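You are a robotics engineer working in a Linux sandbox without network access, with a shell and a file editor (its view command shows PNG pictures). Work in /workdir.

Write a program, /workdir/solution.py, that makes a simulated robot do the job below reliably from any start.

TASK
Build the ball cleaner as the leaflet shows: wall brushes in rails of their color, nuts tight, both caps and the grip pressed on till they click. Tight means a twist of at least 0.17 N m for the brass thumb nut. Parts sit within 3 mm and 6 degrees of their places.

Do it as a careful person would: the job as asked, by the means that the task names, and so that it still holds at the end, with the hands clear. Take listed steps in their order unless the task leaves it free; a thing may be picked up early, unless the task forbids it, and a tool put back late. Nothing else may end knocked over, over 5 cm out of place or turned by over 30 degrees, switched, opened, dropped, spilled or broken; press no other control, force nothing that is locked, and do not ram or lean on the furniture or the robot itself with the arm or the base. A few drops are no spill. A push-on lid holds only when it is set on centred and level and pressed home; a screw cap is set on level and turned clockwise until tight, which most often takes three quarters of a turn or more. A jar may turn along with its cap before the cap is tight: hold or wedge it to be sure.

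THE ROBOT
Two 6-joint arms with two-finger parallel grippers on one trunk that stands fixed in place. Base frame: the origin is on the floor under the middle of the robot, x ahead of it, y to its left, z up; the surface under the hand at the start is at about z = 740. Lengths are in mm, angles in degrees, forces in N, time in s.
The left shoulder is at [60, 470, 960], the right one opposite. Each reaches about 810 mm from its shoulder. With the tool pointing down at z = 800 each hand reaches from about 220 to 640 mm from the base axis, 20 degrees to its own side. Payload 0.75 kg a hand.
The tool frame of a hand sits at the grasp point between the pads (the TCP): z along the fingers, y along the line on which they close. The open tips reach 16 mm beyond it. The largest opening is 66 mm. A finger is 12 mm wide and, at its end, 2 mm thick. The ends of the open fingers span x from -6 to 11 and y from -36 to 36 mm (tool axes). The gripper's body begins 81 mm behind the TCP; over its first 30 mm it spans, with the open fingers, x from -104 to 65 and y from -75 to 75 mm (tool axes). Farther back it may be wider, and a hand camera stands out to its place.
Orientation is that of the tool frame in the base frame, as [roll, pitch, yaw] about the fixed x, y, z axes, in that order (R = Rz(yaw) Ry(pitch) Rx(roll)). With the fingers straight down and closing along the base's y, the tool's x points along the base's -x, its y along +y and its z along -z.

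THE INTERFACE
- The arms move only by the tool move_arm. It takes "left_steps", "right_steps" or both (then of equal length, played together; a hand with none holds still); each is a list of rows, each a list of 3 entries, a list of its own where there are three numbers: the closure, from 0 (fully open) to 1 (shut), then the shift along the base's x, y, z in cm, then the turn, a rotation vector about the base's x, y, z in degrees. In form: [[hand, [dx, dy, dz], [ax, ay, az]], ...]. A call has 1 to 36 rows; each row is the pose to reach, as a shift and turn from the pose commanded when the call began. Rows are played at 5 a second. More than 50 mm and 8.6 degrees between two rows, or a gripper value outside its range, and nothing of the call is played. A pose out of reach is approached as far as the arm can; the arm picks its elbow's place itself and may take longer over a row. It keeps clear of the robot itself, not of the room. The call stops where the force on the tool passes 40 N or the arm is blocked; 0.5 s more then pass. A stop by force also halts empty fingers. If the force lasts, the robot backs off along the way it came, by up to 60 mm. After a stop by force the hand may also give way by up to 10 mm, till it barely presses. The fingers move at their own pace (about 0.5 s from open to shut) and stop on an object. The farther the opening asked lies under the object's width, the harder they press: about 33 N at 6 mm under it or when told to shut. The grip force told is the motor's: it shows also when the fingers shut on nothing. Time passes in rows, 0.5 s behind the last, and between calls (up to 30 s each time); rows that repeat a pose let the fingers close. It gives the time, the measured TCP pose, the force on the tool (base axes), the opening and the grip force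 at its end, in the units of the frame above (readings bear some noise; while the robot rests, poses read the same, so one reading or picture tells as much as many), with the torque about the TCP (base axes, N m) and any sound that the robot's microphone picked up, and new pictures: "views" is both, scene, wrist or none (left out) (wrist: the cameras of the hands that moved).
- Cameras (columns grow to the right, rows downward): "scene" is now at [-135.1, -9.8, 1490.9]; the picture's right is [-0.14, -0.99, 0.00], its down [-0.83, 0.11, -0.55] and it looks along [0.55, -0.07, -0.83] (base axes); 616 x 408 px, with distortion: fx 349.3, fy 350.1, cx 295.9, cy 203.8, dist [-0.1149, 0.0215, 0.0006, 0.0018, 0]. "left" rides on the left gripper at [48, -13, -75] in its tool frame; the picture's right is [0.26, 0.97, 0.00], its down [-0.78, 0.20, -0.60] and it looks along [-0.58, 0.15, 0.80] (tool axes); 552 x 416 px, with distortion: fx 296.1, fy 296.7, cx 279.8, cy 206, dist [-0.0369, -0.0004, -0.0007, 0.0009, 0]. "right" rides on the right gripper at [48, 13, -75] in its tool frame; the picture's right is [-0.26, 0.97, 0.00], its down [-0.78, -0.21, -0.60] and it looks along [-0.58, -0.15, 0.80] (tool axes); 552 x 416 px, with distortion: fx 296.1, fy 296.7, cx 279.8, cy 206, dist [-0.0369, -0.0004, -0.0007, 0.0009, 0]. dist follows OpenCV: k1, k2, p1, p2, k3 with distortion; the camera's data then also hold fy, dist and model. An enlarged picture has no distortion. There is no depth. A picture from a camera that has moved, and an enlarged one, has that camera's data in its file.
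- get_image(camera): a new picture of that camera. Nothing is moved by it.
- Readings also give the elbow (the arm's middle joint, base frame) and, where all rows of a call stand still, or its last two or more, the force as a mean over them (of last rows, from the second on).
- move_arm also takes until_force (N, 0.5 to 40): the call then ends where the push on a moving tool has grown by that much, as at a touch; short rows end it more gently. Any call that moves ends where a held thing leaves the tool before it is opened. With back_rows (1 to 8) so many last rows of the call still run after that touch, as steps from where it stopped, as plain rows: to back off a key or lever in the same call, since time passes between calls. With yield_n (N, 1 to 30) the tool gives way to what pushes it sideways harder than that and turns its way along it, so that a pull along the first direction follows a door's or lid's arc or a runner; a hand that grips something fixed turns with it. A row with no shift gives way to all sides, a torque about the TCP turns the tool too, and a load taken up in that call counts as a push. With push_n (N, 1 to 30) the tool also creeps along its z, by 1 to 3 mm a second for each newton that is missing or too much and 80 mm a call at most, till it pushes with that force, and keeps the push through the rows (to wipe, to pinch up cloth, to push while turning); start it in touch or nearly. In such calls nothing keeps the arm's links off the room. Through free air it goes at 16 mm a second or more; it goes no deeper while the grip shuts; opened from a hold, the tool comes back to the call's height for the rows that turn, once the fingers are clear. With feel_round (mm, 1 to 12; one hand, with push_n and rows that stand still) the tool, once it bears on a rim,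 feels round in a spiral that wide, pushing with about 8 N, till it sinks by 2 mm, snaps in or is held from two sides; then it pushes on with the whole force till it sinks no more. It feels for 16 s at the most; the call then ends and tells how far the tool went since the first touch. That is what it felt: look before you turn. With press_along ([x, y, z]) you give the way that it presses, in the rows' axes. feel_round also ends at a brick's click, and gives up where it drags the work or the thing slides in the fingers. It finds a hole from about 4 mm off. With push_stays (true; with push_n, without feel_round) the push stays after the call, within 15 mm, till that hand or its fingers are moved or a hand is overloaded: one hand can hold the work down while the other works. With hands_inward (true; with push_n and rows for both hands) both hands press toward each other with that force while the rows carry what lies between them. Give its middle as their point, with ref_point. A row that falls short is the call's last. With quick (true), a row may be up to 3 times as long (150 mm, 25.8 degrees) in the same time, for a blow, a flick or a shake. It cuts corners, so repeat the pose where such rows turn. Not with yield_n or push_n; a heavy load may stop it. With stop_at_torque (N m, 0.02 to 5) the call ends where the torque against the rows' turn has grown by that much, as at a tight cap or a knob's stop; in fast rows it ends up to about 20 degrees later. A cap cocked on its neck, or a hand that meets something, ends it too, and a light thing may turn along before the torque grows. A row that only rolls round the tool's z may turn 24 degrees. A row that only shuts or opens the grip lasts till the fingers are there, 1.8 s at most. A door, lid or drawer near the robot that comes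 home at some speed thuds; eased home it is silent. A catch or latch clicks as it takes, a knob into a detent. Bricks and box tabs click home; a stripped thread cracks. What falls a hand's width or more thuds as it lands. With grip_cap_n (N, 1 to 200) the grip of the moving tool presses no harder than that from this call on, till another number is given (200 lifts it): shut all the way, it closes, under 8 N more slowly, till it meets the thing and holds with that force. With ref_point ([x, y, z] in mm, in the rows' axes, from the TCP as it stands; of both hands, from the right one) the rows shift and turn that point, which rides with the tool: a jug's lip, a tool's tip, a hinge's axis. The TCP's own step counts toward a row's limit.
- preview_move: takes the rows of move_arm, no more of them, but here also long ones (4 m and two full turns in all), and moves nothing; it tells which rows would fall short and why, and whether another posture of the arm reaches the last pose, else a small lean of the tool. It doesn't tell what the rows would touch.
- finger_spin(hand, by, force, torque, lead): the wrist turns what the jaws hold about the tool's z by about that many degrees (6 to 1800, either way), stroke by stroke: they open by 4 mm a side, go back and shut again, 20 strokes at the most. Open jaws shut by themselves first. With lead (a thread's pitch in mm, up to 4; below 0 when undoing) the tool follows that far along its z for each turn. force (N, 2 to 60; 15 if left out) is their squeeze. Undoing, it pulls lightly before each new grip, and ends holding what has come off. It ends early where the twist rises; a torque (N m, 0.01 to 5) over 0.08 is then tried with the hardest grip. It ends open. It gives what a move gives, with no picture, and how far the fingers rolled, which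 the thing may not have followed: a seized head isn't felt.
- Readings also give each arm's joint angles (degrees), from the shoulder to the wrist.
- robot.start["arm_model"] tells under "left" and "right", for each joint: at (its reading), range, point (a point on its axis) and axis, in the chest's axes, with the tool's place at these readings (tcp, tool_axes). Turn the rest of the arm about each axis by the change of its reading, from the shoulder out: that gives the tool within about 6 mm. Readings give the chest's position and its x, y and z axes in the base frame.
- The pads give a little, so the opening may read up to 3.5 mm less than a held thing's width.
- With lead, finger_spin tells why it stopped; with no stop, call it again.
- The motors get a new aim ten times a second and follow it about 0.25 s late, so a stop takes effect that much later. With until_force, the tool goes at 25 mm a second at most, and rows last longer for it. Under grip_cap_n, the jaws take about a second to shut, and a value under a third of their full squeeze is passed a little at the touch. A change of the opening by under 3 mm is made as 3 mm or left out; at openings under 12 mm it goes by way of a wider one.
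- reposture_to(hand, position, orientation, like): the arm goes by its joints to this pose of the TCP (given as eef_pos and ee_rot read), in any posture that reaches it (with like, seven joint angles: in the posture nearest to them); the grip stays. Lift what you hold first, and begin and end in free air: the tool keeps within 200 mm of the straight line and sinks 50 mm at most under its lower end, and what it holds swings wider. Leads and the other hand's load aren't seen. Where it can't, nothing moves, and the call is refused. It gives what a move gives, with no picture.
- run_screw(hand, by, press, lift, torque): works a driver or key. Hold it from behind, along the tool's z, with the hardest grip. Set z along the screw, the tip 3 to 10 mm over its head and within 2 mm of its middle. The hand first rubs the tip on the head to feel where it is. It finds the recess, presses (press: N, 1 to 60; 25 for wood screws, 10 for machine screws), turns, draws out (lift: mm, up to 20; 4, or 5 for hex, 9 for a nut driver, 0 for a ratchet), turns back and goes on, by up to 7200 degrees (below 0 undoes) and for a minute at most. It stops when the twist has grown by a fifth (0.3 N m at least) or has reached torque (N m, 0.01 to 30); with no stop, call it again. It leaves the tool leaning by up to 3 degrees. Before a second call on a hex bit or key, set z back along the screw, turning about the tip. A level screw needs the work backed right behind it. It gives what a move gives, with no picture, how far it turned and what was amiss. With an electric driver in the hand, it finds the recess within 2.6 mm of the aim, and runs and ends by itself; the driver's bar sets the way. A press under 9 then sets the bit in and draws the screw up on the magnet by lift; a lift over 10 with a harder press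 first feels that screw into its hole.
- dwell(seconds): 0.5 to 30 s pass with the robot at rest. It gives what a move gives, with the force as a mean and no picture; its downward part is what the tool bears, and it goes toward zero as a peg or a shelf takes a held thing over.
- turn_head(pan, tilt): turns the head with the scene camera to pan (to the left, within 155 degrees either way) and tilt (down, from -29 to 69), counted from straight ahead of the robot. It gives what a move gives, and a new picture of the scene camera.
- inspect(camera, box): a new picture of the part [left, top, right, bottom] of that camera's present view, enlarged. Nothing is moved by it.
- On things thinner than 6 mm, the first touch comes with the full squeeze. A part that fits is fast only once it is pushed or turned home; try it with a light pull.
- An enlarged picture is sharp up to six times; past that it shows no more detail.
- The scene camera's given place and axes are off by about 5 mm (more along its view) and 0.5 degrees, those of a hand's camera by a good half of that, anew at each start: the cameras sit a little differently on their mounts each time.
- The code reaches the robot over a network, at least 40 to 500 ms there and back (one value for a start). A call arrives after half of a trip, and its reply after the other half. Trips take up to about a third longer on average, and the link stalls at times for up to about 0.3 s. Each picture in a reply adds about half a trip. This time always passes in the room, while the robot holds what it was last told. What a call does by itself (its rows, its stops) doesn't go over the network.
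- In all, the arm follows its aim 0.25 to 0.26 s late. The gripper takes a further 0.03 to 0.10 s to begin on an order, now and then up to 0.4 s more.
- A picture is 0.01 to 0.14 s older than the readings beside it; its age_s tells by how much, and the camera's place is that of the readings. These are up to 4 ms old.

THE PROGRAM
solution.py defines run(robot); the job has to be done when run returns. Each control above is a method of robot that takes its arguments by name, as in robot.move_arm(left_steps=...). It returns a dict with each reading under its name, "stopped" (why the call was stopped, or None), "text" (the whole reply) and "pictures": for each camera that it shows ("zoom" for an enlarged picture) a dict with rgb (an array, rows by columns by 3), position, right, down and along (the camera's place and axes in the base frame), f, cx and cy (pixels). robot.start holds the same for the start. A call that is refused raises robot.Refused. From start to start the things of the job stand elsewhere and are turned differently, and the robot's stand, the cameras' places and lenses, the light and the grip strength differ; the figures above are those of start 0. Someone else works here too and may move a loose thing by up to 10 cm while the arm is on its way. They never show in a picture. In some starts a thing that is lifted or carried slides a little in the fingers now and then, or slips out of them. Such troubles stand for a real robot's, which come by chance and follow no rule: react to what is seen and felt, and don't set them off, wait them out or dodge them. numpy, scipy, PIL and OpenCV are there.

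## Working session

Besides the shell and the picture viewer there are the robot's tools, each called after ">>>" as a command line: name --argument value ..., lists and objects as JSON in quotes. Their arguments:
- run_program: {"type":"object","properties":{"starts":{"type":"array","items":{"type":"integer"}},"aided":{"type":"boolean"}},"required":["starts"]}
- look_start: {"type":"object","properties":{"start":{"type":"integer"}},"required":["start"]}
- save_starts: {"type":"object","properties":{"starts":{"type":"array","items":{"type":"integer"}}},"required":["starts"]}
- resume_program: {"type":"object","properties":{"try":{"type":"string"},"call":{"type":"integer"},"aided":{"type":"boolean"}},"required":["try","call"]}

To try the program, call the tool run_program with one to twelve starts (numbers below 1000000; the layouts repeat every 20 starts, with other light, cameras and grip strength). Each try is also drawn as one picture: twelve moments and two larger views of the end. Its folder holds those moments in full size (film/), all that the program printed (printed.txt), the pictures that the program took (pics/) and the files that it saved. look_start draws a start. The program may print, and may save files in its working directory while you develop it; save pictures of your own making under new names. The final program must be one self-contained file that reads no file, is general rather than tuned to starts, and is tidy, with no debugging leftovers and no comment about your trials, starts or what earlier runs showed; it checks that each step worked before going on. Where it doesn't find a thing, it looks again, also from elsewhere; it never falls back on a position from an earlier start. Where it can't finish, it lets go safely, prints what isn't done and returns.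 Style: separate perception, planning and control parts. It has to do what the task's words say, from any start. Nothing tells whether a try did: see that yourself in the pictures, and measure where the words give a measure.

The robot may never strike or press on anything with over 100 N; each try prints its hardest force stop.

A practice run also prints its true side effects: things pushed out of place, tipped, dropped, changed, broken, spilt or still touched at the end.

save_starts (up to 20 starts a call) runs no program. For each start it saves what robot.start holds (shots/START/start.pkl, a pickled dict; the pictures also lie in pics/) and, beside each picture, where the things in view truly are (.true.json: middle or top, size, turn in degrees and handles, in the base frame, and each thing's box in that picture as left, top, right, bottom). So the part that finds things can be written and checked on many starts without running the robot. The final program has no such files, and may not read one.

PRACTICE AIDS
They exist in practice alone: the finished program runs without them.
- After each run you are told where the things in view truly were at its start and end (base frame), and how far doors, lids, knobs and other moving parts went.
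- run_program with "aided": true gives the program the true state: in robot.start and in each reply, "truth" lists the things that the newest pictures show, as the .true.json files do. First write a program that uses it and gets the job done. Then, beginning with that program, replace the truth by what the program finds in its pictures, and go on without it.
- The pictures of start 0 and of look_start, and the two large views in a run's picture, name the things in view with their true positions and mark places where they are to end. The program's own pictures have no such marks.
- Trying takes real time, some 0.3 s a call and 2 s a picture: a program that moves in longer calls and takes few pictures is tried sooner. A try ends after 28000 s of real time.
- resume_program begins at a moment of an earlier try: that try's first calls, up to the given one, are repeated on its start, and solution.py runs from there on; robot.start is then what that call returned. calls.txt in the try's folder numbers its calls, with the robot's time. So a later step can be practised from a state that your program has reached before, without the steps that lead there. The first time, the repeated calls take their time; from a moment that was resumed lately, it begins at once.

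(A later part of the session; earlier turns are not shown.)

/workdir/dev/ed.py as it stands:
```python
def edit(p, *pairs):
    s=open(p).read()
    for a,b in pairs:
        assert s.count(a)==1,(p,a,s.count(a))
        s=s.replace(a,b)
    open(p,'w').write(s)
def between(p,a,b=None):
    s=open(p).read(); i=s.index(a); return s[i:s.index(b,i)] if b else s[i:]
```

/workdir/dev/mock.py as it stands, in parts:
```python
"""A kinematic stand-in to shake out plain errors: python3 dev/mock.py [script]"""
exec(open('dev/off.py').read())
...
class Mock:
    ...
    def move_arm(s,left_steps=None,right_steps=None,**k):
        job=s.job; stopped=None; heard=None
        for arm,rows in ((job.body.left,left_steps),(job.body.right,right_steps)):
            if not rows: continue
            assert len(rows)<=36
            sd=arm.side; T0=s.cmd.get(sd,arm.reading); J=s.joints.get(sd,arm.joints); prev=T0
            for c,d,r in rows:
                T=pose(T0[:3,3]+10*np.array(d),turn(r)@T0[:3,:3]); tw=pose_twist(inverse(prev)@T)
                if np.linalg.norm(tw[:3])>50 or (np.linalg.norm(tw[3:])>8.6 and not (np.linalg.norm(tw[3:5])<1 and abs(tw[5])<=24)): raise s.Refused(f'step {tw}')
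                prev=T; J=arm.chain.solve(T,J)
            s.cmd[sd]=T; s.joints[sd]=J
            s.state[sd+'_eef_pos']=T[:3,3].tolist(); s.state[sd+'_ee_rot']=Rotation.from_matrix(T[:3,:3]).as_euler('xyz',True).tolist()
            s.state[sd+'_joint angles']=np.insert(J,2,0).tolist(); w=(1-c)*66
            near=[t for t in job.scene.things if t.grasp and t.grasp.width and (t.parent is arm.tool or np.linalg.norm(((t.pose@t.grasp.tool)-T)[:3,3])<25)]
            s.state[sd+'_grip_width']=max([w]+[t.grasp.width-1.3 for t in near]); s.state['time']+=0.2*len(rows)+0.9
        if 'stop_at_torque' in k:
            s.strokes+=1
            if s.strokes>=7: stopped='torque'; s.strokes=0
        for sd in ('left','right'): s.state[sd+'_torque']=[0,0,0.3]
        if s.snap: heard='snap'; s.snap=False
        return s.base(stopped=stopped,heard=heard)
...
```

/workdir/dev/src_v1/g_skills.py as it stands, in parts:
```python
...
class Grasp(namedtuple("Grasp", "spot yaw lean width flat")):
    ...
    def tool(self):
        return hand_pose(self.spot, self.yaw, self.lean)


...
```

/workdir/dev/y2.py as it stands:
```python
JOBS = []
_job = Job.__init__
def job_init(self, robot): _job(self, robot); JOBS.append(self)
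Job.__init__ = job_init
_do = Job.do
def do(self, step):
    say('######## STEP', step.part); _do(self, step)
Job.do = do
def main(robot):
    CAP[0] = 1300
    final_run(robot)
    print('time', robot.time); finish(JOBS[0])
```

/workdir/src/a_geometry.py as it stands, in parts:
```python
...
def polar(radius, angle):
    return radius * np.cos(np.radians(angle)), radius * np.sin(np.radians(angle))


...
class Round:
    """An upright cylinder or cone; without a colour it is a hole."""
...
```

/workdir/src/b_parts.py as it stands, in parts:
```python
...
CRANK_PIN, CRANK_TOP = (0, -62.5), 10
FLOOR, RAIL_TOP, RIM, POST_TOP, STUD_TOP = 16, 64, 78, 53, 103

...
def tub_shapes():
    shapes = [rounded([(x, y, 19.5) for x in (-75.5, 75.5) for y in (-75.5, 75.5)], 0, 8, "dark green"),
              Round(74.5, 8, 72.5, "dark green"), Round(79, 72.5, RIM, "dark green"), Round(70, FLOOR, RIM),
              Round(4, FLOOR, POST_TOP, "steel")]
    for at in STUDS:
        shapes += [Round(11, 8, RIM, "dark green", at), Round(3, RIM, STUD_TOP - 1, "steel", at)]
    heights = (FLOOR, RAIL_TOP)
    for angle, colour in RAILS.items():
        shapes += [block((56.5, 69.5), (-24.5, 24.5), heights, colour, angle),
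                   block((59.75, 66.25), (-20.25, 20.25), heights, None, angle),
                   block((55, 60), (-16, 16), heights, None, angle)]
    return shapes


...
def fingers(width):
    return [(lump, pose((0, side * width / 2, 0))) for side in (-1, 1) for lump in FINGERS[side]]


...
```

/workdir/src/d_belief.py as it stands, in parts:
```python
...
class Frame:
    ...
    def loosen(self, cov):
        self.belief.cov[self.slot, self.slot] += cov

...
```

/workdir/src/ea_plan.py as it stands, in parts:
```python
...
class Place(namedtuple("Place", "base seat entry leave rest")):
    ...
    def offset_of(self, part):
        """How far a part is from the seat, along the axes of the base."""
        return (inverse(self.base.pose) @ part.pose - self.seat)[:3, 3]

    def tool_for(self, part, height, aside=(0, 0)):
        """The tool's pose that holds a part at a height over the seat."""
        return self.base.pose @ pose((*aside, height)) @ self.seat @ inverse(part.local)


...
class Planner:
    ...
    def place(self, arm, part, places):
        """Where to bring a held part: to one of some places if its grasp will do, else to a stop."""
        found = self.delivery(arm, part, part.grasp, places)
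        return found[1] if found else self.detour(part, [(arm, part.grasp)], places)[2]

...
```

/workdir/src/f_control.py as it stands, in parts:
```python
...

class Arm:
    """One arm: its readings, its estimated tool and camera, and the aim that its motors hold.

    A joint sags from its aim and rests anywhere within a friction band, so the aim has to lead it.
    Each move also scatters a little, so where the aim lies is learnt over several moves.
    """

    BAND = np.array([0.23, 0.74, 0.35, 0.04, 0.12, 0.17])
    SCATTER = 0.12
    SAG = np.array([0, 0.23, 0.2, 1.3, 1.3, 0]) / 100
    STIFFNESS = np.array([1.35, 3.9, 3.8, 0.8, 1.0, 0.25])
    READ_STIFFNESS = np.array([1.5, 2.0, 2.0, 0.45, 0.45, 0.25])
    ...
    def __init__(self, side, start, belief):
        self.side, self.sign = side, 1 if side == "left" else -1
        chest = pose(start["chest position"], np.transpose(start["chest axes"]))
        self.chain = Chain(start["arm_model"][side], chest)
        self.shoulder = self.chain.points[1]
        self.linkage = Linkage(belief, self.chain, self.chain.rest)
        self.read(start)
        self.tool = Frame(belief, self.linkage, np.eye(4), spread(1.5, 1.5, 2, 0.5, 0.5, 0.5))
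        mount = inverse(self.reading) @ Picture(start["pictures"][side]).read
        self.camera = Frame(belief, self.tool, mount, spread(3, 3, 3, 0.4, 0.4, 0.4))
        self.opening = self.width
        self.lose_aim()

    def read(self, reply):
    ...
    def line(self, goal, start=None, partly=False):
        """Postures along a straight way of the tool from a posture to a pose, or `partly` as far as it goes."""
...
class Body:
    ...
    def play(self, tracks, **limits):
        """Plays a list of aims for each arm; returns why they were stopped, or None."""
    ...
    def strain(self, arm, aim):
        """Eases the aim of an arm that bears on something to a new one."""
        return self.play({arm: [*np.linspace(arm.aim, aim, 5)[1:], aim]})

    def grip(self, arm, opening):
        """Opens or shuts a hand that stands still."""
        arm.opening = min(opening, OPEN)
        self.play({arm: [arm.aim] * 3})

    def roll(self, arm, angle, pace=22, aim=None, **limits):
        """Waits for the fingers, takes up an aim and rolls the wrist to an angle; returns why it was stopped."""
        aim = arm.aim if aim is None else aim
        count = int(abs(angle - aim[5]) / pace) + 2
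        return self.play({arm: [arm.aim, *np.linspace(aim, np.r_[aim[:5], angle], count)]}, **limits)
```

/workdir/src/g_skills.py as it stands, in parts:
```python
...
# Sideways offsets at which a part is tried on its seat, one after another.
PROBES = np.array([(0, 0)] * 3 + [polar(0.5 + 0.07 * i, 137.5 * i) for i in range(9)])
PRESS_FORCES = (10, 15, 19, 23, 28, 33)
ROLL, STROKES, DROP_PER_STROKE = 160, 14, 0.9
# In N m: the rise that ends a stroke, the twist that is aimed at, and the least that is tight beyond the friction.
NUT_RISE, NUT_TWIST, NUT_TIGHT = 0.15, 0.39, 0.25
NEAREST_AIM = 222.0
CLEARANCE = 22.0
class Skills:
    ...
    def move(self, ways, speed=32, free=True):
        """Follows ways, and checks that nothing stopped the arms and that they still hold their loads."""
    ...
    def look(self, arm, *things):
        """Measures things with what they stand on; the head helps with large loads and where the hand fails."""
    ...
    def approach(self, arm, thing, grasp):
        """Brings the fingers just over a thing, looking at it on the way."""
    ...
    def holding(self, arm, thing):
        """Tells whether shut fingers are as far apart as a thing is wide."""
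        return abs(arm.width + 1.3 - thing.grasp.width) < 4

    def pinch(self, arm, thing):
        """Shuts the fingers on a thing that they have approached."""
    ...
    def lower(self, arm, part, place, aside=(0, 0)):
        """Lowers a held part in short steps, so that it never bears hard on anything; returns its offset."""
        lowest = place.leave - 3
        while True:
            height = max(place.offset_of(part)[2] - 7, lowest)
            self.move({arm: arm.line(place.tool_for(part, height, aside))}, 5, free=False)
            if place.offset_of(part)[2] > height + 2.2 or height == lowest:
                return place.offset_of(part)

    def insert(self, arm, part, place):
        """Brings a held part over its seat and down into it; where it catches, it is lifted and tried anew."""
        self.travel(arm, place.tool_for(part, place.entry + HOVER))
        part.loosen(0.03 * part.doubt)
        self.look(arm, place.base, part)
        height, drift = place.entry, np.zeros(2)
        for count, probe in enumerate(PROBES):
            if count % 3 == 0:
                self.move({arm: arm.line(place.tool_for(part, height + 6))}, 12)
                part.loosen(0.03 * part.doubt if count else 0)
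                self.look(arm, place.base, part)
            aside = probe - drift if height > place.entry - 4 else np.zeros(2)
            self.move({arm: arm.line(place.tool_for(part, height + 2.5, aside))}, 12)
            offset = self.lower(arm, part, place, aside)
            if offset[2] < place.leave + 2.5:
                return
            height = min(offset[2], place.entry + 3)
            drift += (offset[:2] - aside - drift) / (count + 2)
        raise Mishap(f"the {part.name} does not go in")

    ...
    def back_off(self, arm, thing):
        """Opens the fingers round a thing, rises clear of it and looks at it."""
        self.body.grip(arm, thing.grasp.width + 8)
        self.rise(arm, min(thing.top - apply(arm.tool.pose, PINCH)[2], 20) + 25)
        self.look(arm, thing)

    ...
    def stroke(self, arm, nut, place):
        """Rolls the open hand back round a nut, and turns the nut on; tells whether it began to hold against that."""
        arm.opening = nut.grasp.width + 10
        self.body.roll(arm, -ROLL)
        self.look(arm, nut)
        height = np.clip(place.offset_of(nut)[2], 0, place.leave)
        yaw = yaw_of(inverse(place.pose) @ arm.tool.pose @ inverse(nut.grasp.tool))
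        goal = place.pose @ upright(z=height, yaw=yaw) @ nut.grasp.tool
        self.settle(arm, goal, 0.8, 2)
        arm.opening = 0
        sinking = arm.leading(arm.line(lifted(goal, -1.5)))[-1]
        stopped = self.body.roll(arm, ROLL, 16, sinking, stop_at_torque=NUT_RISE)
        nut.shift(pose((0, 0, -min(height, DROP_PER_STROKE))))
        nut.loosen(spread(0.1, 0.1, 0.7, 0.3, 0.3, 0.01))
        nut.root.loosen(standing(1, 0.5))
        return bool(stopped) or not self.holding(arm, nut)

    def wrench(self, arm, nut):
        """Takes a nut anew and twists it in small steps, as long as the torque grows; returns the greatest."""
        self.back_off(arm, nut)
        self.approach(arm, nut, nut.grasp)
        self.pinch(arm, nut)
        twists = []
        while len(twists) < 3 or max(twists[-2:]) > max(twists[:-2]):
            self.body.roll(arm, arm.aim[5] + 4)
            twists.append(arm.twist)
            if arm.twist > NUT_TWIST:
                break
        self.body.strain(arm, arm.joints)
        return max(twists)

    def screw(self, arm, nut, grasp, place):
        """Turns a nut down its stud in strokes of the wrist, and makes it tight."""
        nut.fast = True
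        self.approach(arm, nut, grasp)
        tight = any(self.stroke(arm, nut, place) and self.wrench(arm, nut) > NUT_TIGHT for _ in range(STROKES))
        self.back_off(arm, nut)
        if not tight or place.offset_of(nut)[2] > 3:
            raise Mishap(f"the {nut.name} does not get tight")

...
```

```bash
cd /workdir; for k in 13 19 12; do echo == $k; awk '/#### STEP rotor/{f=1} /#### STEP seal/{f=0} f' runs/020_start$k/say.txt | grep -E "APPROACH|in hand|LOWERED|before lower|move|fit" | sed -n '1p;9,44p' | cut -c1-130; done
```

```text
== 13
[159 238.0] ===== APPROACH rotor left [ 0.  0. 60.] yaw -80 lean 0 tilt 0 w 12 at [463. 295. 749.]
[166 246.3] move l by [  1.4   0.3 -25.6] off [-0.8  0.1  0.8] Fz 1.7 w 29.9
[168 249.1] move l by [ 0. -0. 28.] off [-1.3  0.9 -0.8] Fz -5.3 w 10.8
[169 249.1]   fit left rotor share 0.81 n 192 twist [ 0.5 -0.  -0.2  0.3 -0.2 -0.1] 0.1s 
[169 249.1]   in hand [ 0.5 -0.8 -0.7  0.3 -0.2 -0.1]
[170 253.5] move l by [-173.7 -333.    49.2] off [-2.4 -1.9  1.3] Fz 1.5 w 10.8
[171 253.5]   fit left tub+ share 0.74 n 311 twist [-0.3  0.2  0.1  0.  -0.1  0.1] 0.1s 
[171 253.5]   fit left rotor share 0.79 n 193 twist [-0.2  0.2 -0.   0.   0.1  0.1] 0.1s 
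[172 255.2] move l by [  1.8   2.  -26.5] off [3.9 1.1 0.3] Fz 2.4 w 10.8
[173 255.2]   fit left tub+ share 0.78 n 248 twist [ 0.2  0.  -0.2 -0.  -0.1 -0. ] 0.1s 
[173 255.2]   fit left rotor share 0.80 n 193 twist [-0.  -0.   0.1 -0.1 -0.  -0. ] 0.0s 
[174 256.5] move l by [-3.8 -1.1 -4. ] off [3.1 1.4 1.3] Fz 6.5 w 10.8
[174 256.5]   before lower [ 3.5  1.1 16.8 -0.1 -0.3  0.6] aside [0. 0.]
[175 257.9] move l by [-3.1 -1.4 -7. ] off [3.9 0.4 7.3] Fz 9.8 w 10.8 C
[175 257.9]   LOWERED rotor [ 4.3 -0.3 17.1] [-0.4 -0.3  0.4] F [ 1.7 -1.2  9.8]
[176 259.0] move l by [-6.1 -0.4  1.4] off [-0.8  0.1 -1.4] Fz -2.4 w 10.8
[176 259.0]   before lower [-3.1  0.6 17.1  0.2  0.1 -0.2] aside [-2.2  0.1]
[177 260.2] move l by [ 0.8 -0.1 -7. ] off [ 0.1 -2.4  6.7] Fz 10.8 w 10.8 C
[177 260.2]   LOWERED rotor [-1.9 -2.9 16.8] [-0.5 -0.2 -0.1] F [ 0.5 -3.9 10.8]
[178 261.2] move l by [0.5 3.4 1.7] off [-1.4 -0.6 -1.5] Fz -0.6 w 10.8
[178 261.2]   before lower [-3.   0.7 17.   0.1  0.1 -0.1] aside [-1.5  1.1]
[179 262.4] move l by [ 1.4  0.6 -7. ] off [-0.5 -2.6  6.7] Fz 9.2 w 10.8 C
[179 262.4]   LOWERED rotor [-1.9 -2.4 16.6] [-0.7 -0.2 -0. ] F [ 0.8 -3.7  9.2]
[180 263.4] move l by [2.1 1.6 5.3] off [-2.2  0.4 -2. ] Fz -1.5 w 10.8
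[181 263.4]   fit left tub+ share 0.76 n 251 twist [-0.2  0.1 -0.4 -0.1  0.1  0. ] 0.1s 
[181 263.4]   fit left rotor share 0.77 n 195 twist [-1.8  7.5  1.3  6.6  1.5 -1.5] 0.1s 
[182 264.9] move l by [ 1.4  2.2 -2.2] off [ 0.4 -1.1 -1.3] Fz -1.3 w 10.8
[182 264.9]   before lower [-0.4  0.9 17.   0.2  0.1  0. ] aside [-0.6  1.7]
[183 266.1] move l by [-0.4  1.1 -7. ] off [ 0.5 -0.5 -0.7] Fz -0.2 w 10.8 C
[184 267.3] move l by [-0.5  0.5 -7. ] off [ 0.5 -0.4  2.9] Fz 1.8 w 10.8 C
[184 267.3]   LOWERED rotor [0.2 0.5 5.2] [-0.6 -0.2  0.2] F [ 1.  -2.2  1.8]
[185 268.3] move l by [ 0.1 -1.3  2.5] off [-0.   1.   0.2] Fz -0.2 w 10.8
[185 268.3]   before lower [ 0.1  0.8  7.9 -0.1 -0.   0.2] aside [0. 0.]
[186 269.5] move l by [ 0. -1. -7.] off [0.3 0.3 0.3] Fz 0.1 w 10.8 C
[187 270.6] move l by [-0.3 -0.3 -4.2] off [ 0.4 -0.1  2.3] Fz 3.1 w 10.8 C
[187 270.6]   LOWERED rotor [ 0.5 -0.6 -0.7] [-0.3 -0.1  0.1] F [-1.8  4.2  3.1]
[189 274.6] move l by [ 0. -0. 45.] off [-0.1 -0.8  1.2] Fz -3.2 w 19.8
== 19
[158 268.8] ===== APPROACH rotor left [ 0.  0. 60.] yaw -80 lean 0 tilt 0 w 12 at [469. 300. 749.]
[164 277.5]   fit left rotor share 0.80 n 247 twist [ 0.3 -0.2 -0.3  0.   0.1  0. ] 0.1s 
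[166 280.1] move l by [  1.   -0.4 -26.1] off [-0.2 -0.6  0.3] Fz 2.4 w 29.9
[168 283.2] move l by [ 0. -0. 28.] off [-1.4  0.8 -2.5] Fz -4.6 w 10.6
[169 283.2]   fit left rotor share 0.81 n 190 twist [ 0.3 -0.  -0.3  0.3 -0.1 -0. ] 0.1s 
[169 283.2]   in hand [ 0.2  0.2 -0.2  0.5 -0.1 -0.3]
[170 288.2] move l by [-180.5 -342.4   50.9] off [-0.6 -4.2  2.6] Fz 1.0 w 10.6
[171 288.2]   fit left tub+ share 0.75 n 310 twist [-0.1 -0.1  0.   0.1 -0.   0.2] 0.2s 
[171 288.2]   fit left rotor share 0.77 n 190 twist [-0.1  0.1 -0.1  0.   0.   0. ] 0.1s 
[172 290.4] move l by [  0.4   4.2 -27.7] off [ 2.5  2.2 -1.8] Fz -1.0 w 10.6
[173 290.4]   fit left tub+ share 0.76 n 233 twist [-0.1  0.1  0.  -0.  -0.  -0.1] 0.1s 
[173 290.4]   fit left rotor share 0.80 n 190 twist [-0.1  0.1 -0.   0.   0.1  0. ] 0.0s 
[174 292.2] move l by [-2.7 -2.2 -1.6] off [2.9 1.1 1.2] Fz 8.9 w 10.6
[174 292.2]   before lower [ 3.1  0.6 16.7 -0.1 -0.1  0.5] aside [0. 0.]
[175 293.7] move l by [-2.9 -1.1 -7. ] off [3.3 0.2 7.1] Fz 8.9 w 10.6 C
[175 293.7]   LOWERED rotor [ 3.9 -1.3 16.8] [-0.8 -0.5  0.3] F [0.5 1.8 8.9]
[176 294.9] move l by [-5.3  0.1  1.7] off [ 4.   0.9 -1.6] Fz 0.9 w 10.6
[176 294.9]   before lower [ 2.4  0.5 16.8 -0.4 -0.2  0.5] aside [-1.9  0.6]
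[177 296.5] move l by [-4.  -0.9 -7. ] off [3.1 0.7 7. ] Fz 11.6 w 10.6 C
[177 296.5]   LOWERED rotor [ 1.6  0.2 16.8] [-0.6 -0.3  0.4] F [ 3.8 -5.  11.6]
[178 297.6] move l by [-3.6 -0.8  1.7] off [-3.  -0.  -0.9] Fz -0.5 w 10.6
[178 297.6]   before lower [-5.7  0.9 17.6 -0.   0.2 -0.1] aside [-2.5  0.6]
[179 299.2] move l by [ 3.  0. -7.] off [-2.4 -1.7  6.2] Fz 10.3 w 10.6 C
[179 299.2]   LOWERED rotor [-5.1 -1.3 16.7] [-0.4  0.  -0.1] F [ 1.  -5.5 10.3]
[180 300.6] move l by [5.  1.5 5.3] off [-3.9  1.4 -4.4] Fz -2.2 w 10.6
[181 300.6]   fit left tub+ share 0.80 n 225 twist [-0.3 -0.1 -0.3  0.   0.1  0. ] 0.1s 
[181 300.6]   fit left rotor share 0.81 n 192 twist [-0.7  4.   0.6  3.6  0.6 -1. ] 0.0s 
[182 302.5] move l by [ 2.9 -0.3  0.4] off [-1.6 -1.1 -0.9] Fz -2.0 w 10.6
[182 302.5]   before lower [-2.4  0.2 17.5  0.2 -0.1 -0.1] aside [-0.7  0.9]
[183 303.9] move l by [ 1.6  1.1 -7. ] off [ 0.6 -0.8  2.2] Fz 2.2 w 10.6 C
[183 303.9]   LOWERED rotor [-0.  -0.3 12.7] [-0.2 -0.1 -0. ] F [-0.6 -1.6  2.2]
[184 305.0] move l by [-1.5  1.2  2.5] off [ 1.3 -0.2 -1.6] Fz -2.4 w 10.6
[184 305.0]   before lower [ 0.   0.9 13.7 -0.1 -0.2  0. ] aside [-1.5  1.3]
[185 306.4] move l by [-1.3  0.1 -7. ] off [ 1.1 -0.6  2.7] Fz 1.7 w 10.6 C
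[185 306.4]   LOWERED rotor [-0.5  0.4  9.3] [-0.2 -0.  -0. ] F [ 2.4 -1.5  1.7]
[186 307.5] move l by [-0.4 -0.3  2.5] off [0.8 0.4 0. ] Fz -2.6 w 10.6
[186 307.5]   before lower [-0.1  0.7 11.9  0.1 -0.1  0.1] aside [-1.   0.3]
== 12
[160 268.5] ===== APPROACH rotor left [ 0.  0. 60.] yaw -20 lean 0 tilt 0 w 12 at [467. 292. 749.]
[166 277.9] ===== APPROACH rotor left [ 0.  0. 60.] yaw -80 lean 0 tilt 0 w 12 at [468. 292. 748.]
[167 282.1] move l by [ 3.   2.4 25.4] off [-1.9 -1.   1.1] Fz 2.3 w 29.8
[168 282.1]   fit left board+ share 0.71 n 488 twist [ 1.7 -0.9  1.2 -0.  -0.2 -0.3] 0.1s 
[168 282.1]   fit left rotor share 0.72 n 253 twist [ 0.2 -0.7 -0.1  0.1  0.1  0. ] 0.1s 
[169 284.2] move l by [  2.9   1.  -24.4] off [-0.5 -1.6  0.3] Fz 2.3 w 29.8
[170 285.4] move l by [ 0.4  1.7 -0.3] off [-0.8  0.1 -1.3] Fz -0.2 w 29.8
[171 285.4]   fit left board+ share 0.72 n 426 twist [-0.9  0.5 -0.4  0.1  0.1  0. ] 0.1s 
[171 285.4]   fit left rotor share 0.77 n 250 twist [ 0.  -0.4 -0.1  0.1  0.2  0.1] 0.1s 
[173 287.9] move l by [  0.5   0.1 -25. ] off [ 0.1  0.4 -0.5] Fz 2.9 w 29.8
[175 291.0] move l by [ 0. -0. 28.] off [-0.6  0.4 -1. ] Fz -4.3 w 10.8
[176 291.0]   fit left rotor share 0.78 n 192 twist [ 0.3 -0.1  0.3  0.2 -0.1  0. ] 0.1s 
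[176 291.0]   in hand [ 0.2  0.   1.1  0.3 -0.1 -0. ]
[177 295.8] move l by [-179.5 -332.6   49.2] off [-3.5  0.2  1.7] Fz 2.4 w 10.8
[178 295.8]   fit left tub+ share 0.71 n 281 twist [-0.1  0.3 -0.7 -0.  -0.   0.1] 0.1s 
[178 295.8]   fit left rotor share 0.81 n 192 twist [-0.2  0.2  0.   0.   0.2  0. ] 0.0s 
[179 298.0] move l by [  3.    0.4 -28.2] off [2.6 0.2 0.4] Fz 1.2 w 10.8
[180 298.0]   fit left tub+ share 0.72 n 223 twist [ 0.5  0.  -0.1  0.  -0.1  0. ] 0.1s 
[180 298.0]   fit left rotor share 0.81 n 191 twist [-0.   0.   0.   0.  -0.  -0.1] 0.0s 
[181 299.7] move l by [-2.2 -0.1 -3.9] off [2.6 0.6 1.3] Fz 5.1 w 10.8
[181 299.7]   before lower [ 2.9  0.4 16.8 -0.  -0.2  0.1] aside [0. 0.]
[182 301.1] move l by [-2.6 -0.6 -7. ] off [ 3.4 -0.4  7.1] Fz 10.5 w 10.8 C
[182 301.1]   LOWERED rotor [ 3.7 -1.3 16.8] [-0.5 -0.3  0.1] F [ 0.8 -0.4 10.5]
[183 302.3] move l by [-5.3  0.9  1.6] off [ 2.7  1.1 -1.7] Fz -0.9 w 10.8
[183 302.3]   before lower [ 1.   1.7 16.8  0.2 -0.   0.2] aside [-1.9  0.7]
[184 303.9] move l by [-2.7 -1.1 -7. ] off [ 2.6 -1.4  7. ] Fz 10.5 w 10.8 C
[184 303.9]   LOWERED rotor [ 1.2 -1.9 16.7] [-0.8 -0.4  0.1] F [ 2.8 -3.1 10.5]
[185 305.0] move l by [-3.1  2.   1.7] off [ 2.2 -0.6 -0. ] Fz -3.0 w 10.8
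[185 305.0]   before lower [ 0.2  0.3 18.4 -0.2 -0.2  0.1] aside [-2.2  1.3]
[186 306.4] move l by [-2.2  0.6 -7. ] off [ 2.4 -0.9  5.5] Fz 9.6 w 10.8 C
[186 306.4]   LOWERED rotor [ 0.4 -0.1 16.9] [-0.2 -0.2  0.2] F [ 1.7 -2.6  9.6]
[187 307.5] move l by [-0.1 -0.2  5.1] off [-0.5  1.  -3. ] Fz -1.4 w 10.8
[188 307.5]   fit left tub+ share 0.73 n 217 twist [-0.2  0.2 -0.2  0.1 -0.   0. ] 0.1s 
[188 307.5]   fit left rotor share 0.80 n 194 twist [-1.   5.1  0.7  4.7  0.8 -1.4] 0.0s 
[189 309.4] move l by [-1.6  0.8 -0.9] off [-1.  -1.3 -1.4] Fz -1.0 w 10.8
[189 309.4]   before lower [-3.   0.2 17.   0.1  0.1 -0.1] aside [-1.8  1.3]
[190 310.8] move l by [ 0.9  1.3 -7. ] off [-0.  -3.1  6.8] Fz 10.1 w 10.8 C
```

```bash
cd /workdir; awk '/#### STEP blue/{n++} /#### STEP/{if($0!~/blue/)f=0; else f=(n==1)} f' runs/020_start11/say.txt | grep -E "APPROACH|in hand|LOWERED|before lower|move|fit|RELEASED" | sed -n '1p;14,62p' | cut -c1-130; echo; awk '/#### STEP lid/{f=1} /#### STEP nut/{f=0} f' runs/020_start18/say.txt | grep -E "APPROACH|in hand|move|fit|grip" | sed -n '1,22p' | cut -c1-130
```

```text
[77 138.0] ===== APPROACH blue wall brush left [-1.  0. 55.] yaw 0 lean 34 tilt 34 w 40 at [660. 200. 749.]
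[89 160.8]   fit left tub+ share 0.77 n 124 twist [ 1.6  1.2 -0.5  0.2 -0.3  0.2] 0.1s 
[89 160.8]   fit left blue wall brush share 0.91 n 73 twist [-0.4 -0.   0.   0.1  0.   0.2] 0.0s 
[90 162.9] move l by [  0.7   1.1 -30.7] off [-0.3  0.1 -0.6] Fz 1.1 w 38.8
[91 162.9]   fit left tub+ share 0.82 n 143 twist [0.1 0.  0.9 0.  0.  0.2] 0.1s 
[91 162.9]   fit left blue wall brush share 0.86 n 73 twist [-0.  -0.   0.1  0.  -0.1 -0.1] 0.0s 
[92 164.4] move l by [ 0.4 -0.4 -2.1] off [-0.7  1.9 -1. ] Fz -0.3 w 38.8
[92 164.4]   before lower [-1.1 -2.2 49.5 -0.4  0.1 -0.2] aside [0. 0.]
[93 165.6] move l by [ 0.7 -1.9 -7. ] off [ 0.5 -0.   4.9] Fz 7.3 w 38.8 C
[93 165.6]   LOWERED blue wall brush [ 0.5 -0.1 47.4] [-0.  -0.1  0.1] F [-2.2  7.1  7.3]
[94 166.7] move l by [-0.8  0.1  2.5] off [-0.5  0.8 -2.7] Fz -2.9 w 38.8
[94 166.7]   before lower [-0.4 -1.7 47.2 -0.5  0.2  0.2] aside [-0.2  0.1]
[95 168.0] move l by [ 0.6 -0.8 -7. ] off [-0.3 -0.9  4.3] Fz 6.2 w 38.8 C
[95 168.0]   LOWERED blue wall brush [-0.6 -1.2 44.5] [ 0.2 -0.3  0. ] F [-0.1 -0.7  6.2]
[96 169.0] move l by [0.5 1.3 2.5] off [-0.8 -0.7 -3.9] Fz -6.1 w 38.8
[96 169.0]   before lower [ 1.  -0.7 43.2 -0.2 -0.2 -0.3] aside [-0.   0.5]
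[97 170.3] move l by [ 0.8  0.7 -7. ] off [-0.8 -1.   2. ] Fz 3.8 w 38.8 C
[98 171.6] move l by [ 0.8  1.  -7. ] off [-0.4 -1.1  2.4] Fz 1.9 w 38.8 C
[98 171.6]   LOWERED blue wall brush [-0.5 -1.  33.6] [ 0.3 -0.3 -0. ] F [ 0.  -2.3  1.9]
[99 172.8] move l by [0.4 0.6 6. ] off [-0.9  0.2 -1.7] Fz -5.2 w 38.8
[100 172.8]   fit left tub+ share 0.83 n 159 twist [ 0.1  0.6 -0.7  0.1  0.  -0.2] 0.1s 
[100 172.8]   fit left blue wall brush share 0.87 n 66 twist [-0.5 -0.  -0.   0.   0.5  0.1] 0.0s 
[101 174.3] move l by [ 1.   0.4 -2.5] off [-0.9 -0.1  0.9] Fz 1.5 w 38.8
[101 174.3]   before lower [ 0.7 -0.4 37.   0.2 -0.1 -0. ] aside [0. 0.]
[102 175.5] move l by [ 0.9  0.1 -7. ] off [-0.2 -1.1  4.1] Fz 2.2 w 38.8 C
[102 175.5]   LOWERED blue wall brush [-0.2 -1.5 34.1] [ 0.4 -0.2  0. ] F [-0.8  1.9  2.2]
[103 176.6] move l by [0.2 1.1 2.5] off [-0.7 -0.5 -1.1] Fz -5.5 w 38.8
[103 176.6]   before lower [ 0.9 -0.2 35.5 -0.1 -0.1  0.1] aside [0. 0.]
[104 177.9] move l by [ 0.7  0.5 -7. ] off [-0.5 -1.   4. ] Fz 3.2 w 38.8 C
[104 177.9]   LOWERED blue wall brush [-0.4 -1.3 32.5] [ 0.4 -0.1 -0.2] F [-0.6 -2.1  3.2]
[105 178.9] move l by [0.5 1.  2.5] off [-0.6 -0.3 -1. ] Fz -5.1 w 38.8
[105 178.9]   before lower [ 0.7 -0.4 34.  -0.1 -0.1 -0.4] aside [0. 0.]
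[106 180.2] move l by [ 0.6  0.3 -7. ] off [-0.1 -0.9  3.3] Fz 2.7 w 38.8 C
[106 180.2]   LOWERED blue wall brush [-0.3 -1.  30.3] [ 0.  -0.2  0. ] F [-0.6 -0.9  2.7]
[107 181.5] move l by [0.1 0.9 6. ] off [-0.5 -0.3 -0.3] Fz -4.0 w 38.8
[108 181.5]   fit left tub+ share 0.84 n 164 twist [-0.1 -0.1  0.1 -0.1  0.1 -0. ] 0.1s 
[108 181.5]   fit left blue wall brush share 0.87 n 64 twist [ 0.1  0.  -0.   0.   0.  -0. ] 0.0s 
[109 182.9] move l by [ 0.6  0.4 -3.1] off [-0.7 -0.5  1.4] Fz 2.1 w 38.8
[109 182.9]   before lower [ 0.8 -0.2 34.2  0.1 -0.  -0.1] aside [0. 0.]
[110 184.2] move l by [ 0.7  0.5 -7. ] off [-0.2 -0.7  3.1] Fz 3.3 w 38.8 C
[110 184.2]   LOWERED blue wall brush [-0.1 -0.9 30.3] [ 0.2 -0.1  0. ] F [-0.3 -1.   3.3]
[111 185.3] move l by [0.2 0.7 2.5] off [-0.6 -0.4  0.6] Fz -3.8 w 38.8
[111 185.3]   before lower [ 0.8 -0.1 33.5  0.1 -0.1  0.1] aside [0. 0.]
[112 186.5] move l by [ 0.6  0.4 -7. ] off [-0.2 -0.9  3.7] Fz 3.0 w 38.8 C
[112 186.5]   LOWERED blue wall brush [-0.1 -1.3 30.2] [ 0.4 -0.2 -0.3] F [-1.6 -0.8  3. ]
[113 187.6] move l by [0.2 0.9 2.5] off [-0.5 -0.3  0.2] Fz -4.4 w 38.8
[113 187.6]   before lower [ 0.6 -0.4 32.9 -0.2 -0.  -0.3] aside [0. 0.]
[114 188.9] move l by [ 0.5  0.3 -7. ] off [ 0.  -0.6  2.6] Fz 3.2 w 38.8 C
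[114 188.9]   LOWERED blue wall brush [ 0.1 -0.8 28.4] [ 0.2 -0.1  0. ] F [ 0.1 -2.5  3.2]
[115 190.2] move l by [-0.   0.6  6. ] off [-0.7 -0.  -0.4] Fz -4.9 w 38.8

[198 364.3] ===== APPROACH lid right [-46.   0.  13.] yaw 30 lean 0 tilt 0 w 49 at [ 608. -343.  763.]
[199 370.4] move r by [ 226.5  200.  -148.1] off [-2.2  0.7 -4.9] Fz 1.6 w 66.0
[199 370.4] move l by [ 49.  505.4 113.7] off [0.7 1.9 3.8] Fz 0.9 w 16.9
[200 370.4]   fit right board+ share 0.64 n 499 twist [5.1 6.3 0.3 0.2 0.5 1.8] 0.1s 
[200 370.4]   fit right lid share 0.68 n 400 twist [-0.2  0.3  0.2  0.  -0.1  0.2] 0.1s 
[201 373.0] move r by [ -1.9  -6.9 -19.8] off [ 1.5 -1.8  0.8] Fz 2.4 w 66.0
[202 374.4] move r by [-1.5  1.9 -0.9] off [-1.5 -0.6 -1.4] Fz 1.8 w 66.0
[203 375.8] move r by [1.5 0.6 1.4] off [0.8 0.1 1.6] Fz -2.8 w 66.0
[204 375.8]   fit right board+ share 0.56 n 465 twist [ 0.   0.3 -0.2 -0.   0.1  0.3] 0.1s 
[204 375.8]   fit right lid share 0.58 n 395 twist [ 0.1 -0.  -0.1  0.  -0.   0. ] 0.1s 
[205 378.2] move r by [ -0.7  -0.4 -17.9] off [ 0.5  0.8 -0.6] Fz 1.3 w 66.0
[206 380.0] grip right 0 -> 50.2 32.6 [-1.  -1.1  3.3]
[207 381.8] move r by [-0.  0. 28.] off [-4.  -0.5 -4.8] Fz -5.1 w 50.2
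[208 381.8]   fit right lid share 0.51 n 380 twist [ 0.1 -0.   0.3  0.2  0.  -0.4] 0.1s 
[209 381.8]   fit scene lid share 0.63 n 336 twist [-2.1 -6.1  2.1 -0.   0.1  1.7] 0.1s 
[209 381.8]   in hand [-6.1 -2.8  5.9  0.3  0.4  1.1]
[210 388.4] move r by [-307.3  307.9   82.7] off [0.8 2.9 3.4] Fz 0.5 w 50.2
[211 388.4]   fit right tub+ share 0.63 n 71 twist [ 2.9 -0.3  2.3 -1.   0.1 -1.7] 0.1s 
[211 388.4]   fit right lid share 0.54 n 379 twist [ 5.8  2.3 -4.7 -0.2 -0.2 -1.4] 0.1s 
[212 388.4]   fit scene tub+ share 0.61 n 261 twist [-1.  -0.2  1.7 -0.1 -0.   0.2] 0.1s 
[212 388.4]   fit scene lid share 0.71 n 176 twist [ 0.3 -1.9  2.6  0.7  0.4 -0.5] 0.1s 
[213 392.0] move r by [ -3.7  -2.2 -23.4] off [ 2.3 -1.6 -0.3] Fz 1.4 w 50.2
```

```bash
cd /workdir; cat > /tmp/e.py <<'E'
exec(open('dev/ed.py').read())
G='src/g_skills.py'
edit(G,
("[polar(0.5 + 0.07 * i, 137.5 * i) for i in range(9)]","[polar(0.8 + 0.11 * i, 137.5 * i) for i in range(15)]"),
(between(G,"ROLL, STROKES","NEAREST_AIM"),
"ROLL, STROKES, DROP_PER_STROKE, NUT_SQUEEZE = 160, 14, 0.9, 22\n"
"# In N m: the rise that ends a stroke, the twist that is aimed at, and the least that is tight beyond the friction.\n"
"NUT_RISE, NUT_TWIST, NUT_TIGHT = 0.19, 0.39, 0.3\n"),
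("self.body.roll(arm, -ROLL)","self.body.roll(arm, -ROLL, grip_cap_n=FULL_SQUEEZE)"),
("self.body.roll(arm, ROLL, 16, sinking, stop_at_torque=NUT_RISE)","self.body.roll(arm, ROLL, 18, sinking, grip_cap_n=NUT_SQUEEZE, stop_at_torque=NUT_RISE)"),
("        return bool(stopped) or not self.holding(arm, nut)\n","        return bool(stopped) or arm.twist > NUT_RISE + 0.05 or not self.holding(arm, nut)\n"),
(between(G,"    def wrench(self","    def screw(self"),
'''    def wrench(self, arm, nut):
        """Takes a nut anew and twists it in small steps, past a pair of its flats; returns the greatest torque."""
        self.back_off(arm, nut)
        self.approach(arm, nut, nut.grasp)
        self.pinch(arm, nut)
        twists = [0]
        while twists[-1] < NUT_TWIST and self.holding(arm, nut) and (len(twists) < 11 or twists[-1] > max(twists[:-1])):
            self.body.roll(arm, arm.sense * arm.aim[5] + 5)
            twists.append(arm.twist)
        self.body.strain(arm, arm.joints)
        return max(twists)

'''),
('''            if place.offset_of(part)[2] > height + 2.2 or height == lowest:
                return place.offset_of(part)
''','''            offset = place.offset_of(part)
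            if offset[2] > height + (2.2 if arm.force[2] > 4.5 else 5.5) or height == lowest:
                return offset
'''),
(between(G,"            if count % 3 == 0:","            offset = self.lower(arm, part, place, aside)"),
'''            inside = height < place.entry - 4
            aside = np.zeros(2) if inside else probe - drift
            self.move({arm: arm.line(place.tool_for(part, height + (2.5 if inside else 6.5), aside))}, 12)
            if count % 3 == 0:
                part.loosen(0.03 * part.doubt if count else 0)
                self.look(arm, place.base, part)
            if not inside:
                self.move({arm: arm.line(place.tool_for(part, height + 2.5, aside))}, 12)
'''),
("            drift += (offset[:2] - aside - drift) / (count + 2)\n","            drift += (np.clip(offset[:2] - aside, -1.5, 1.5) - drift) / (count + 2)\n"),
)
F='src/f_control.py'
edit(F,
("=====\n\n\nclass Arm:","=====\n\nFULL_SQUEEZE = 200\n\n\nclass Arm:"),
("self.play({arm: [arm.aim] * 3})","self.play({arm: [arm.aim] * 3}, grip_cap_n=FULL_SQUEEZE)"),
("        self.shoulder = self.chain.points[1]\n","        self.shoulder = self.chain.points[1]\n        # Whether the last joint counts clockwise or the other way, as seen along the fingers.\n        self.sense = np.sign(self.chain.axes[5] @ self.chain.tool[:3, 2])\n"),
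('''        """Waits for the fingers, takes up an aim and rolls the wrist to an angle; returns why it was stopped."""
        aim = arm.aim if aim is None else aim
        count = int(abs(angle - aim[5]) / pace) + 2
        return self.play({arm: [arm.aim, *np.linspace(aim, np.r_[aim[:5], angle], count)]}, **limits)
''','''        """Waits for the fingers, takes up an aim and rolls to a clockwise angle; returns why it was stopped."""
        start = arm.aim if aim is None else aim
        end = np.r_[start[:5], arm.sense * angle]
        return self.play({arm: [arm.aim, *np.linspace(start, end, int(abs(end - start)[5] / pace) + 2)]}, **limits)
'''),
)
edit('src/b_parts.py',("FLOOR, RAIL_TOP, RIM, POST_TOP, STUD_TOP = 16, 64, 78, 53, 103","FLOOR, RAIL_TOP, RIM, POST_TOP, STUD_TOP = 16, 64, 78, 57, 103"),
("Round(4, FLOOR, POST_TOP, \"steel\")","Round(4, FLOOR, POST_TOP - 4, \"steel\")"))
edit('dev/mock.py',("[0,0,0.3]","[0,0,0.4 if not s.strokes else 0.1]"))
E
python3 /tmp/e.py; python3 dev/mock.py dev/y2.py 0; grep -c WRENCHED /tmp/mock/say.txt; grep "ROLL" /tmp/mock/say.txt | tail -4 | cut -c1-100; for k in 13 16 9; do grep -E "LOWERED floor|before lower" runs/020_start$k/say.txt | head -3 | cut -c1-120; done
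```

```text
The ball cleaner is built.
time 825.0999999999996
robot time 825 cpu 9
3
[348 598.699999999999]   ROLL to 160  J7 -160.0 aim -160.0 pos [258.9  45.2 851.5] F [-0.2  0.5  0.5
[349 602.999999999999]   ROLL to -160  J7 160.0 aim 160.0 pos [259.   45.3 851.5] F [-0.2  0.5  0.5]
[351 607.899999999999]   ROLL to 160 STOP J7 -160.0 aim -160.0 pos [258.9  45.2 850.6] F [-0.2  0.5 
[361 623.399999999999]   ROLL to 14.2  J7 -14.2 aim -14.2 pos [258.9  45.2 851.1] F [-0.2  0.5  0.5]
[53 102.4]   before lower [ 0.8  2.9 41.1  0.   0.2  0.3] aside [0. 0.]
[58 108.5]   LOWERED floor brush [ 0.4 -0.6  5.9] [ 0.  -0.2  0.1] F [-1.6  3.   2.1]
[59 109.5]   before lower [-0.4  0.2  7.1  0.2  0.1  0.1] aside [0. 0.]
[49 108.2]   before lower [ 0.6  3.3 41.2  0.1  0.   0.2] aside [0. 0.]
[50 109.8]   LOWERED floor brush [ 3.7 -0.1 40.9] [ 0.1 -0.5  0.3] F [ 1.  -1.6 10.4]
[51 111.0]   before lower [-1.7 -1.9 42.1 -0.2  0.1  0. ] aside [-1.9  0.1]
[54 104.3]   before lower [ 0.2  0.4 38.4  0.2  0.3 -0.1] aside [0. 0.]
[61 113.0]   LOWERED floor brush [ 0.6 -0.4  0.4] [ 0.  -0.3 -0.1] F [-3.3  5.1  4.8]
[79 139.9]   before lower [ 0.6  0.4 49.6 -0.   0.3 -0.1] aside [0. 0.]
```

```bash
cd /workdir && ls && wc -l src/*.py && cat build.sh && cat dev/y2.py
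```

```text
__pycache__
build.sh
dev
pics
runs
shots
solution.py
src
start0
tool_layouts.py
   309 src/a_geometry.py
   140 src/b_parts.py
   249 src/c_vision.py
   245 src/d_belief.py
   286 src/e_scene.py
   269 src/ea_plan.py
   222 src/f_control.py
   326 src/g_skills.py
   184 src/h_job.py
  2230 total
#!/bin/bash
# build.sh [dev script]: concatenates the sources into solution.py
cd /workdir
if [ -n "$1" ]; then cat src/*.py dev/harness.py dev/common.py "$@" > solution.py; else cat src/*.py > solution.py; fi
python3 -m py_compile solution.py
JOBS = []
_job = Job.__init__
def job_init(self, robot): _job(self, robot); JOBS.append(self)
Job.__init__ = job_init
_do = Job.do
def do(self, step):
    say('######## STEP', step.part); _do(self, step)
Job.do = do
def main(robot):
    CAP[0] = 1300
    final_run(robot)
    print('time', robot.time); finish(JOBS[0])
```

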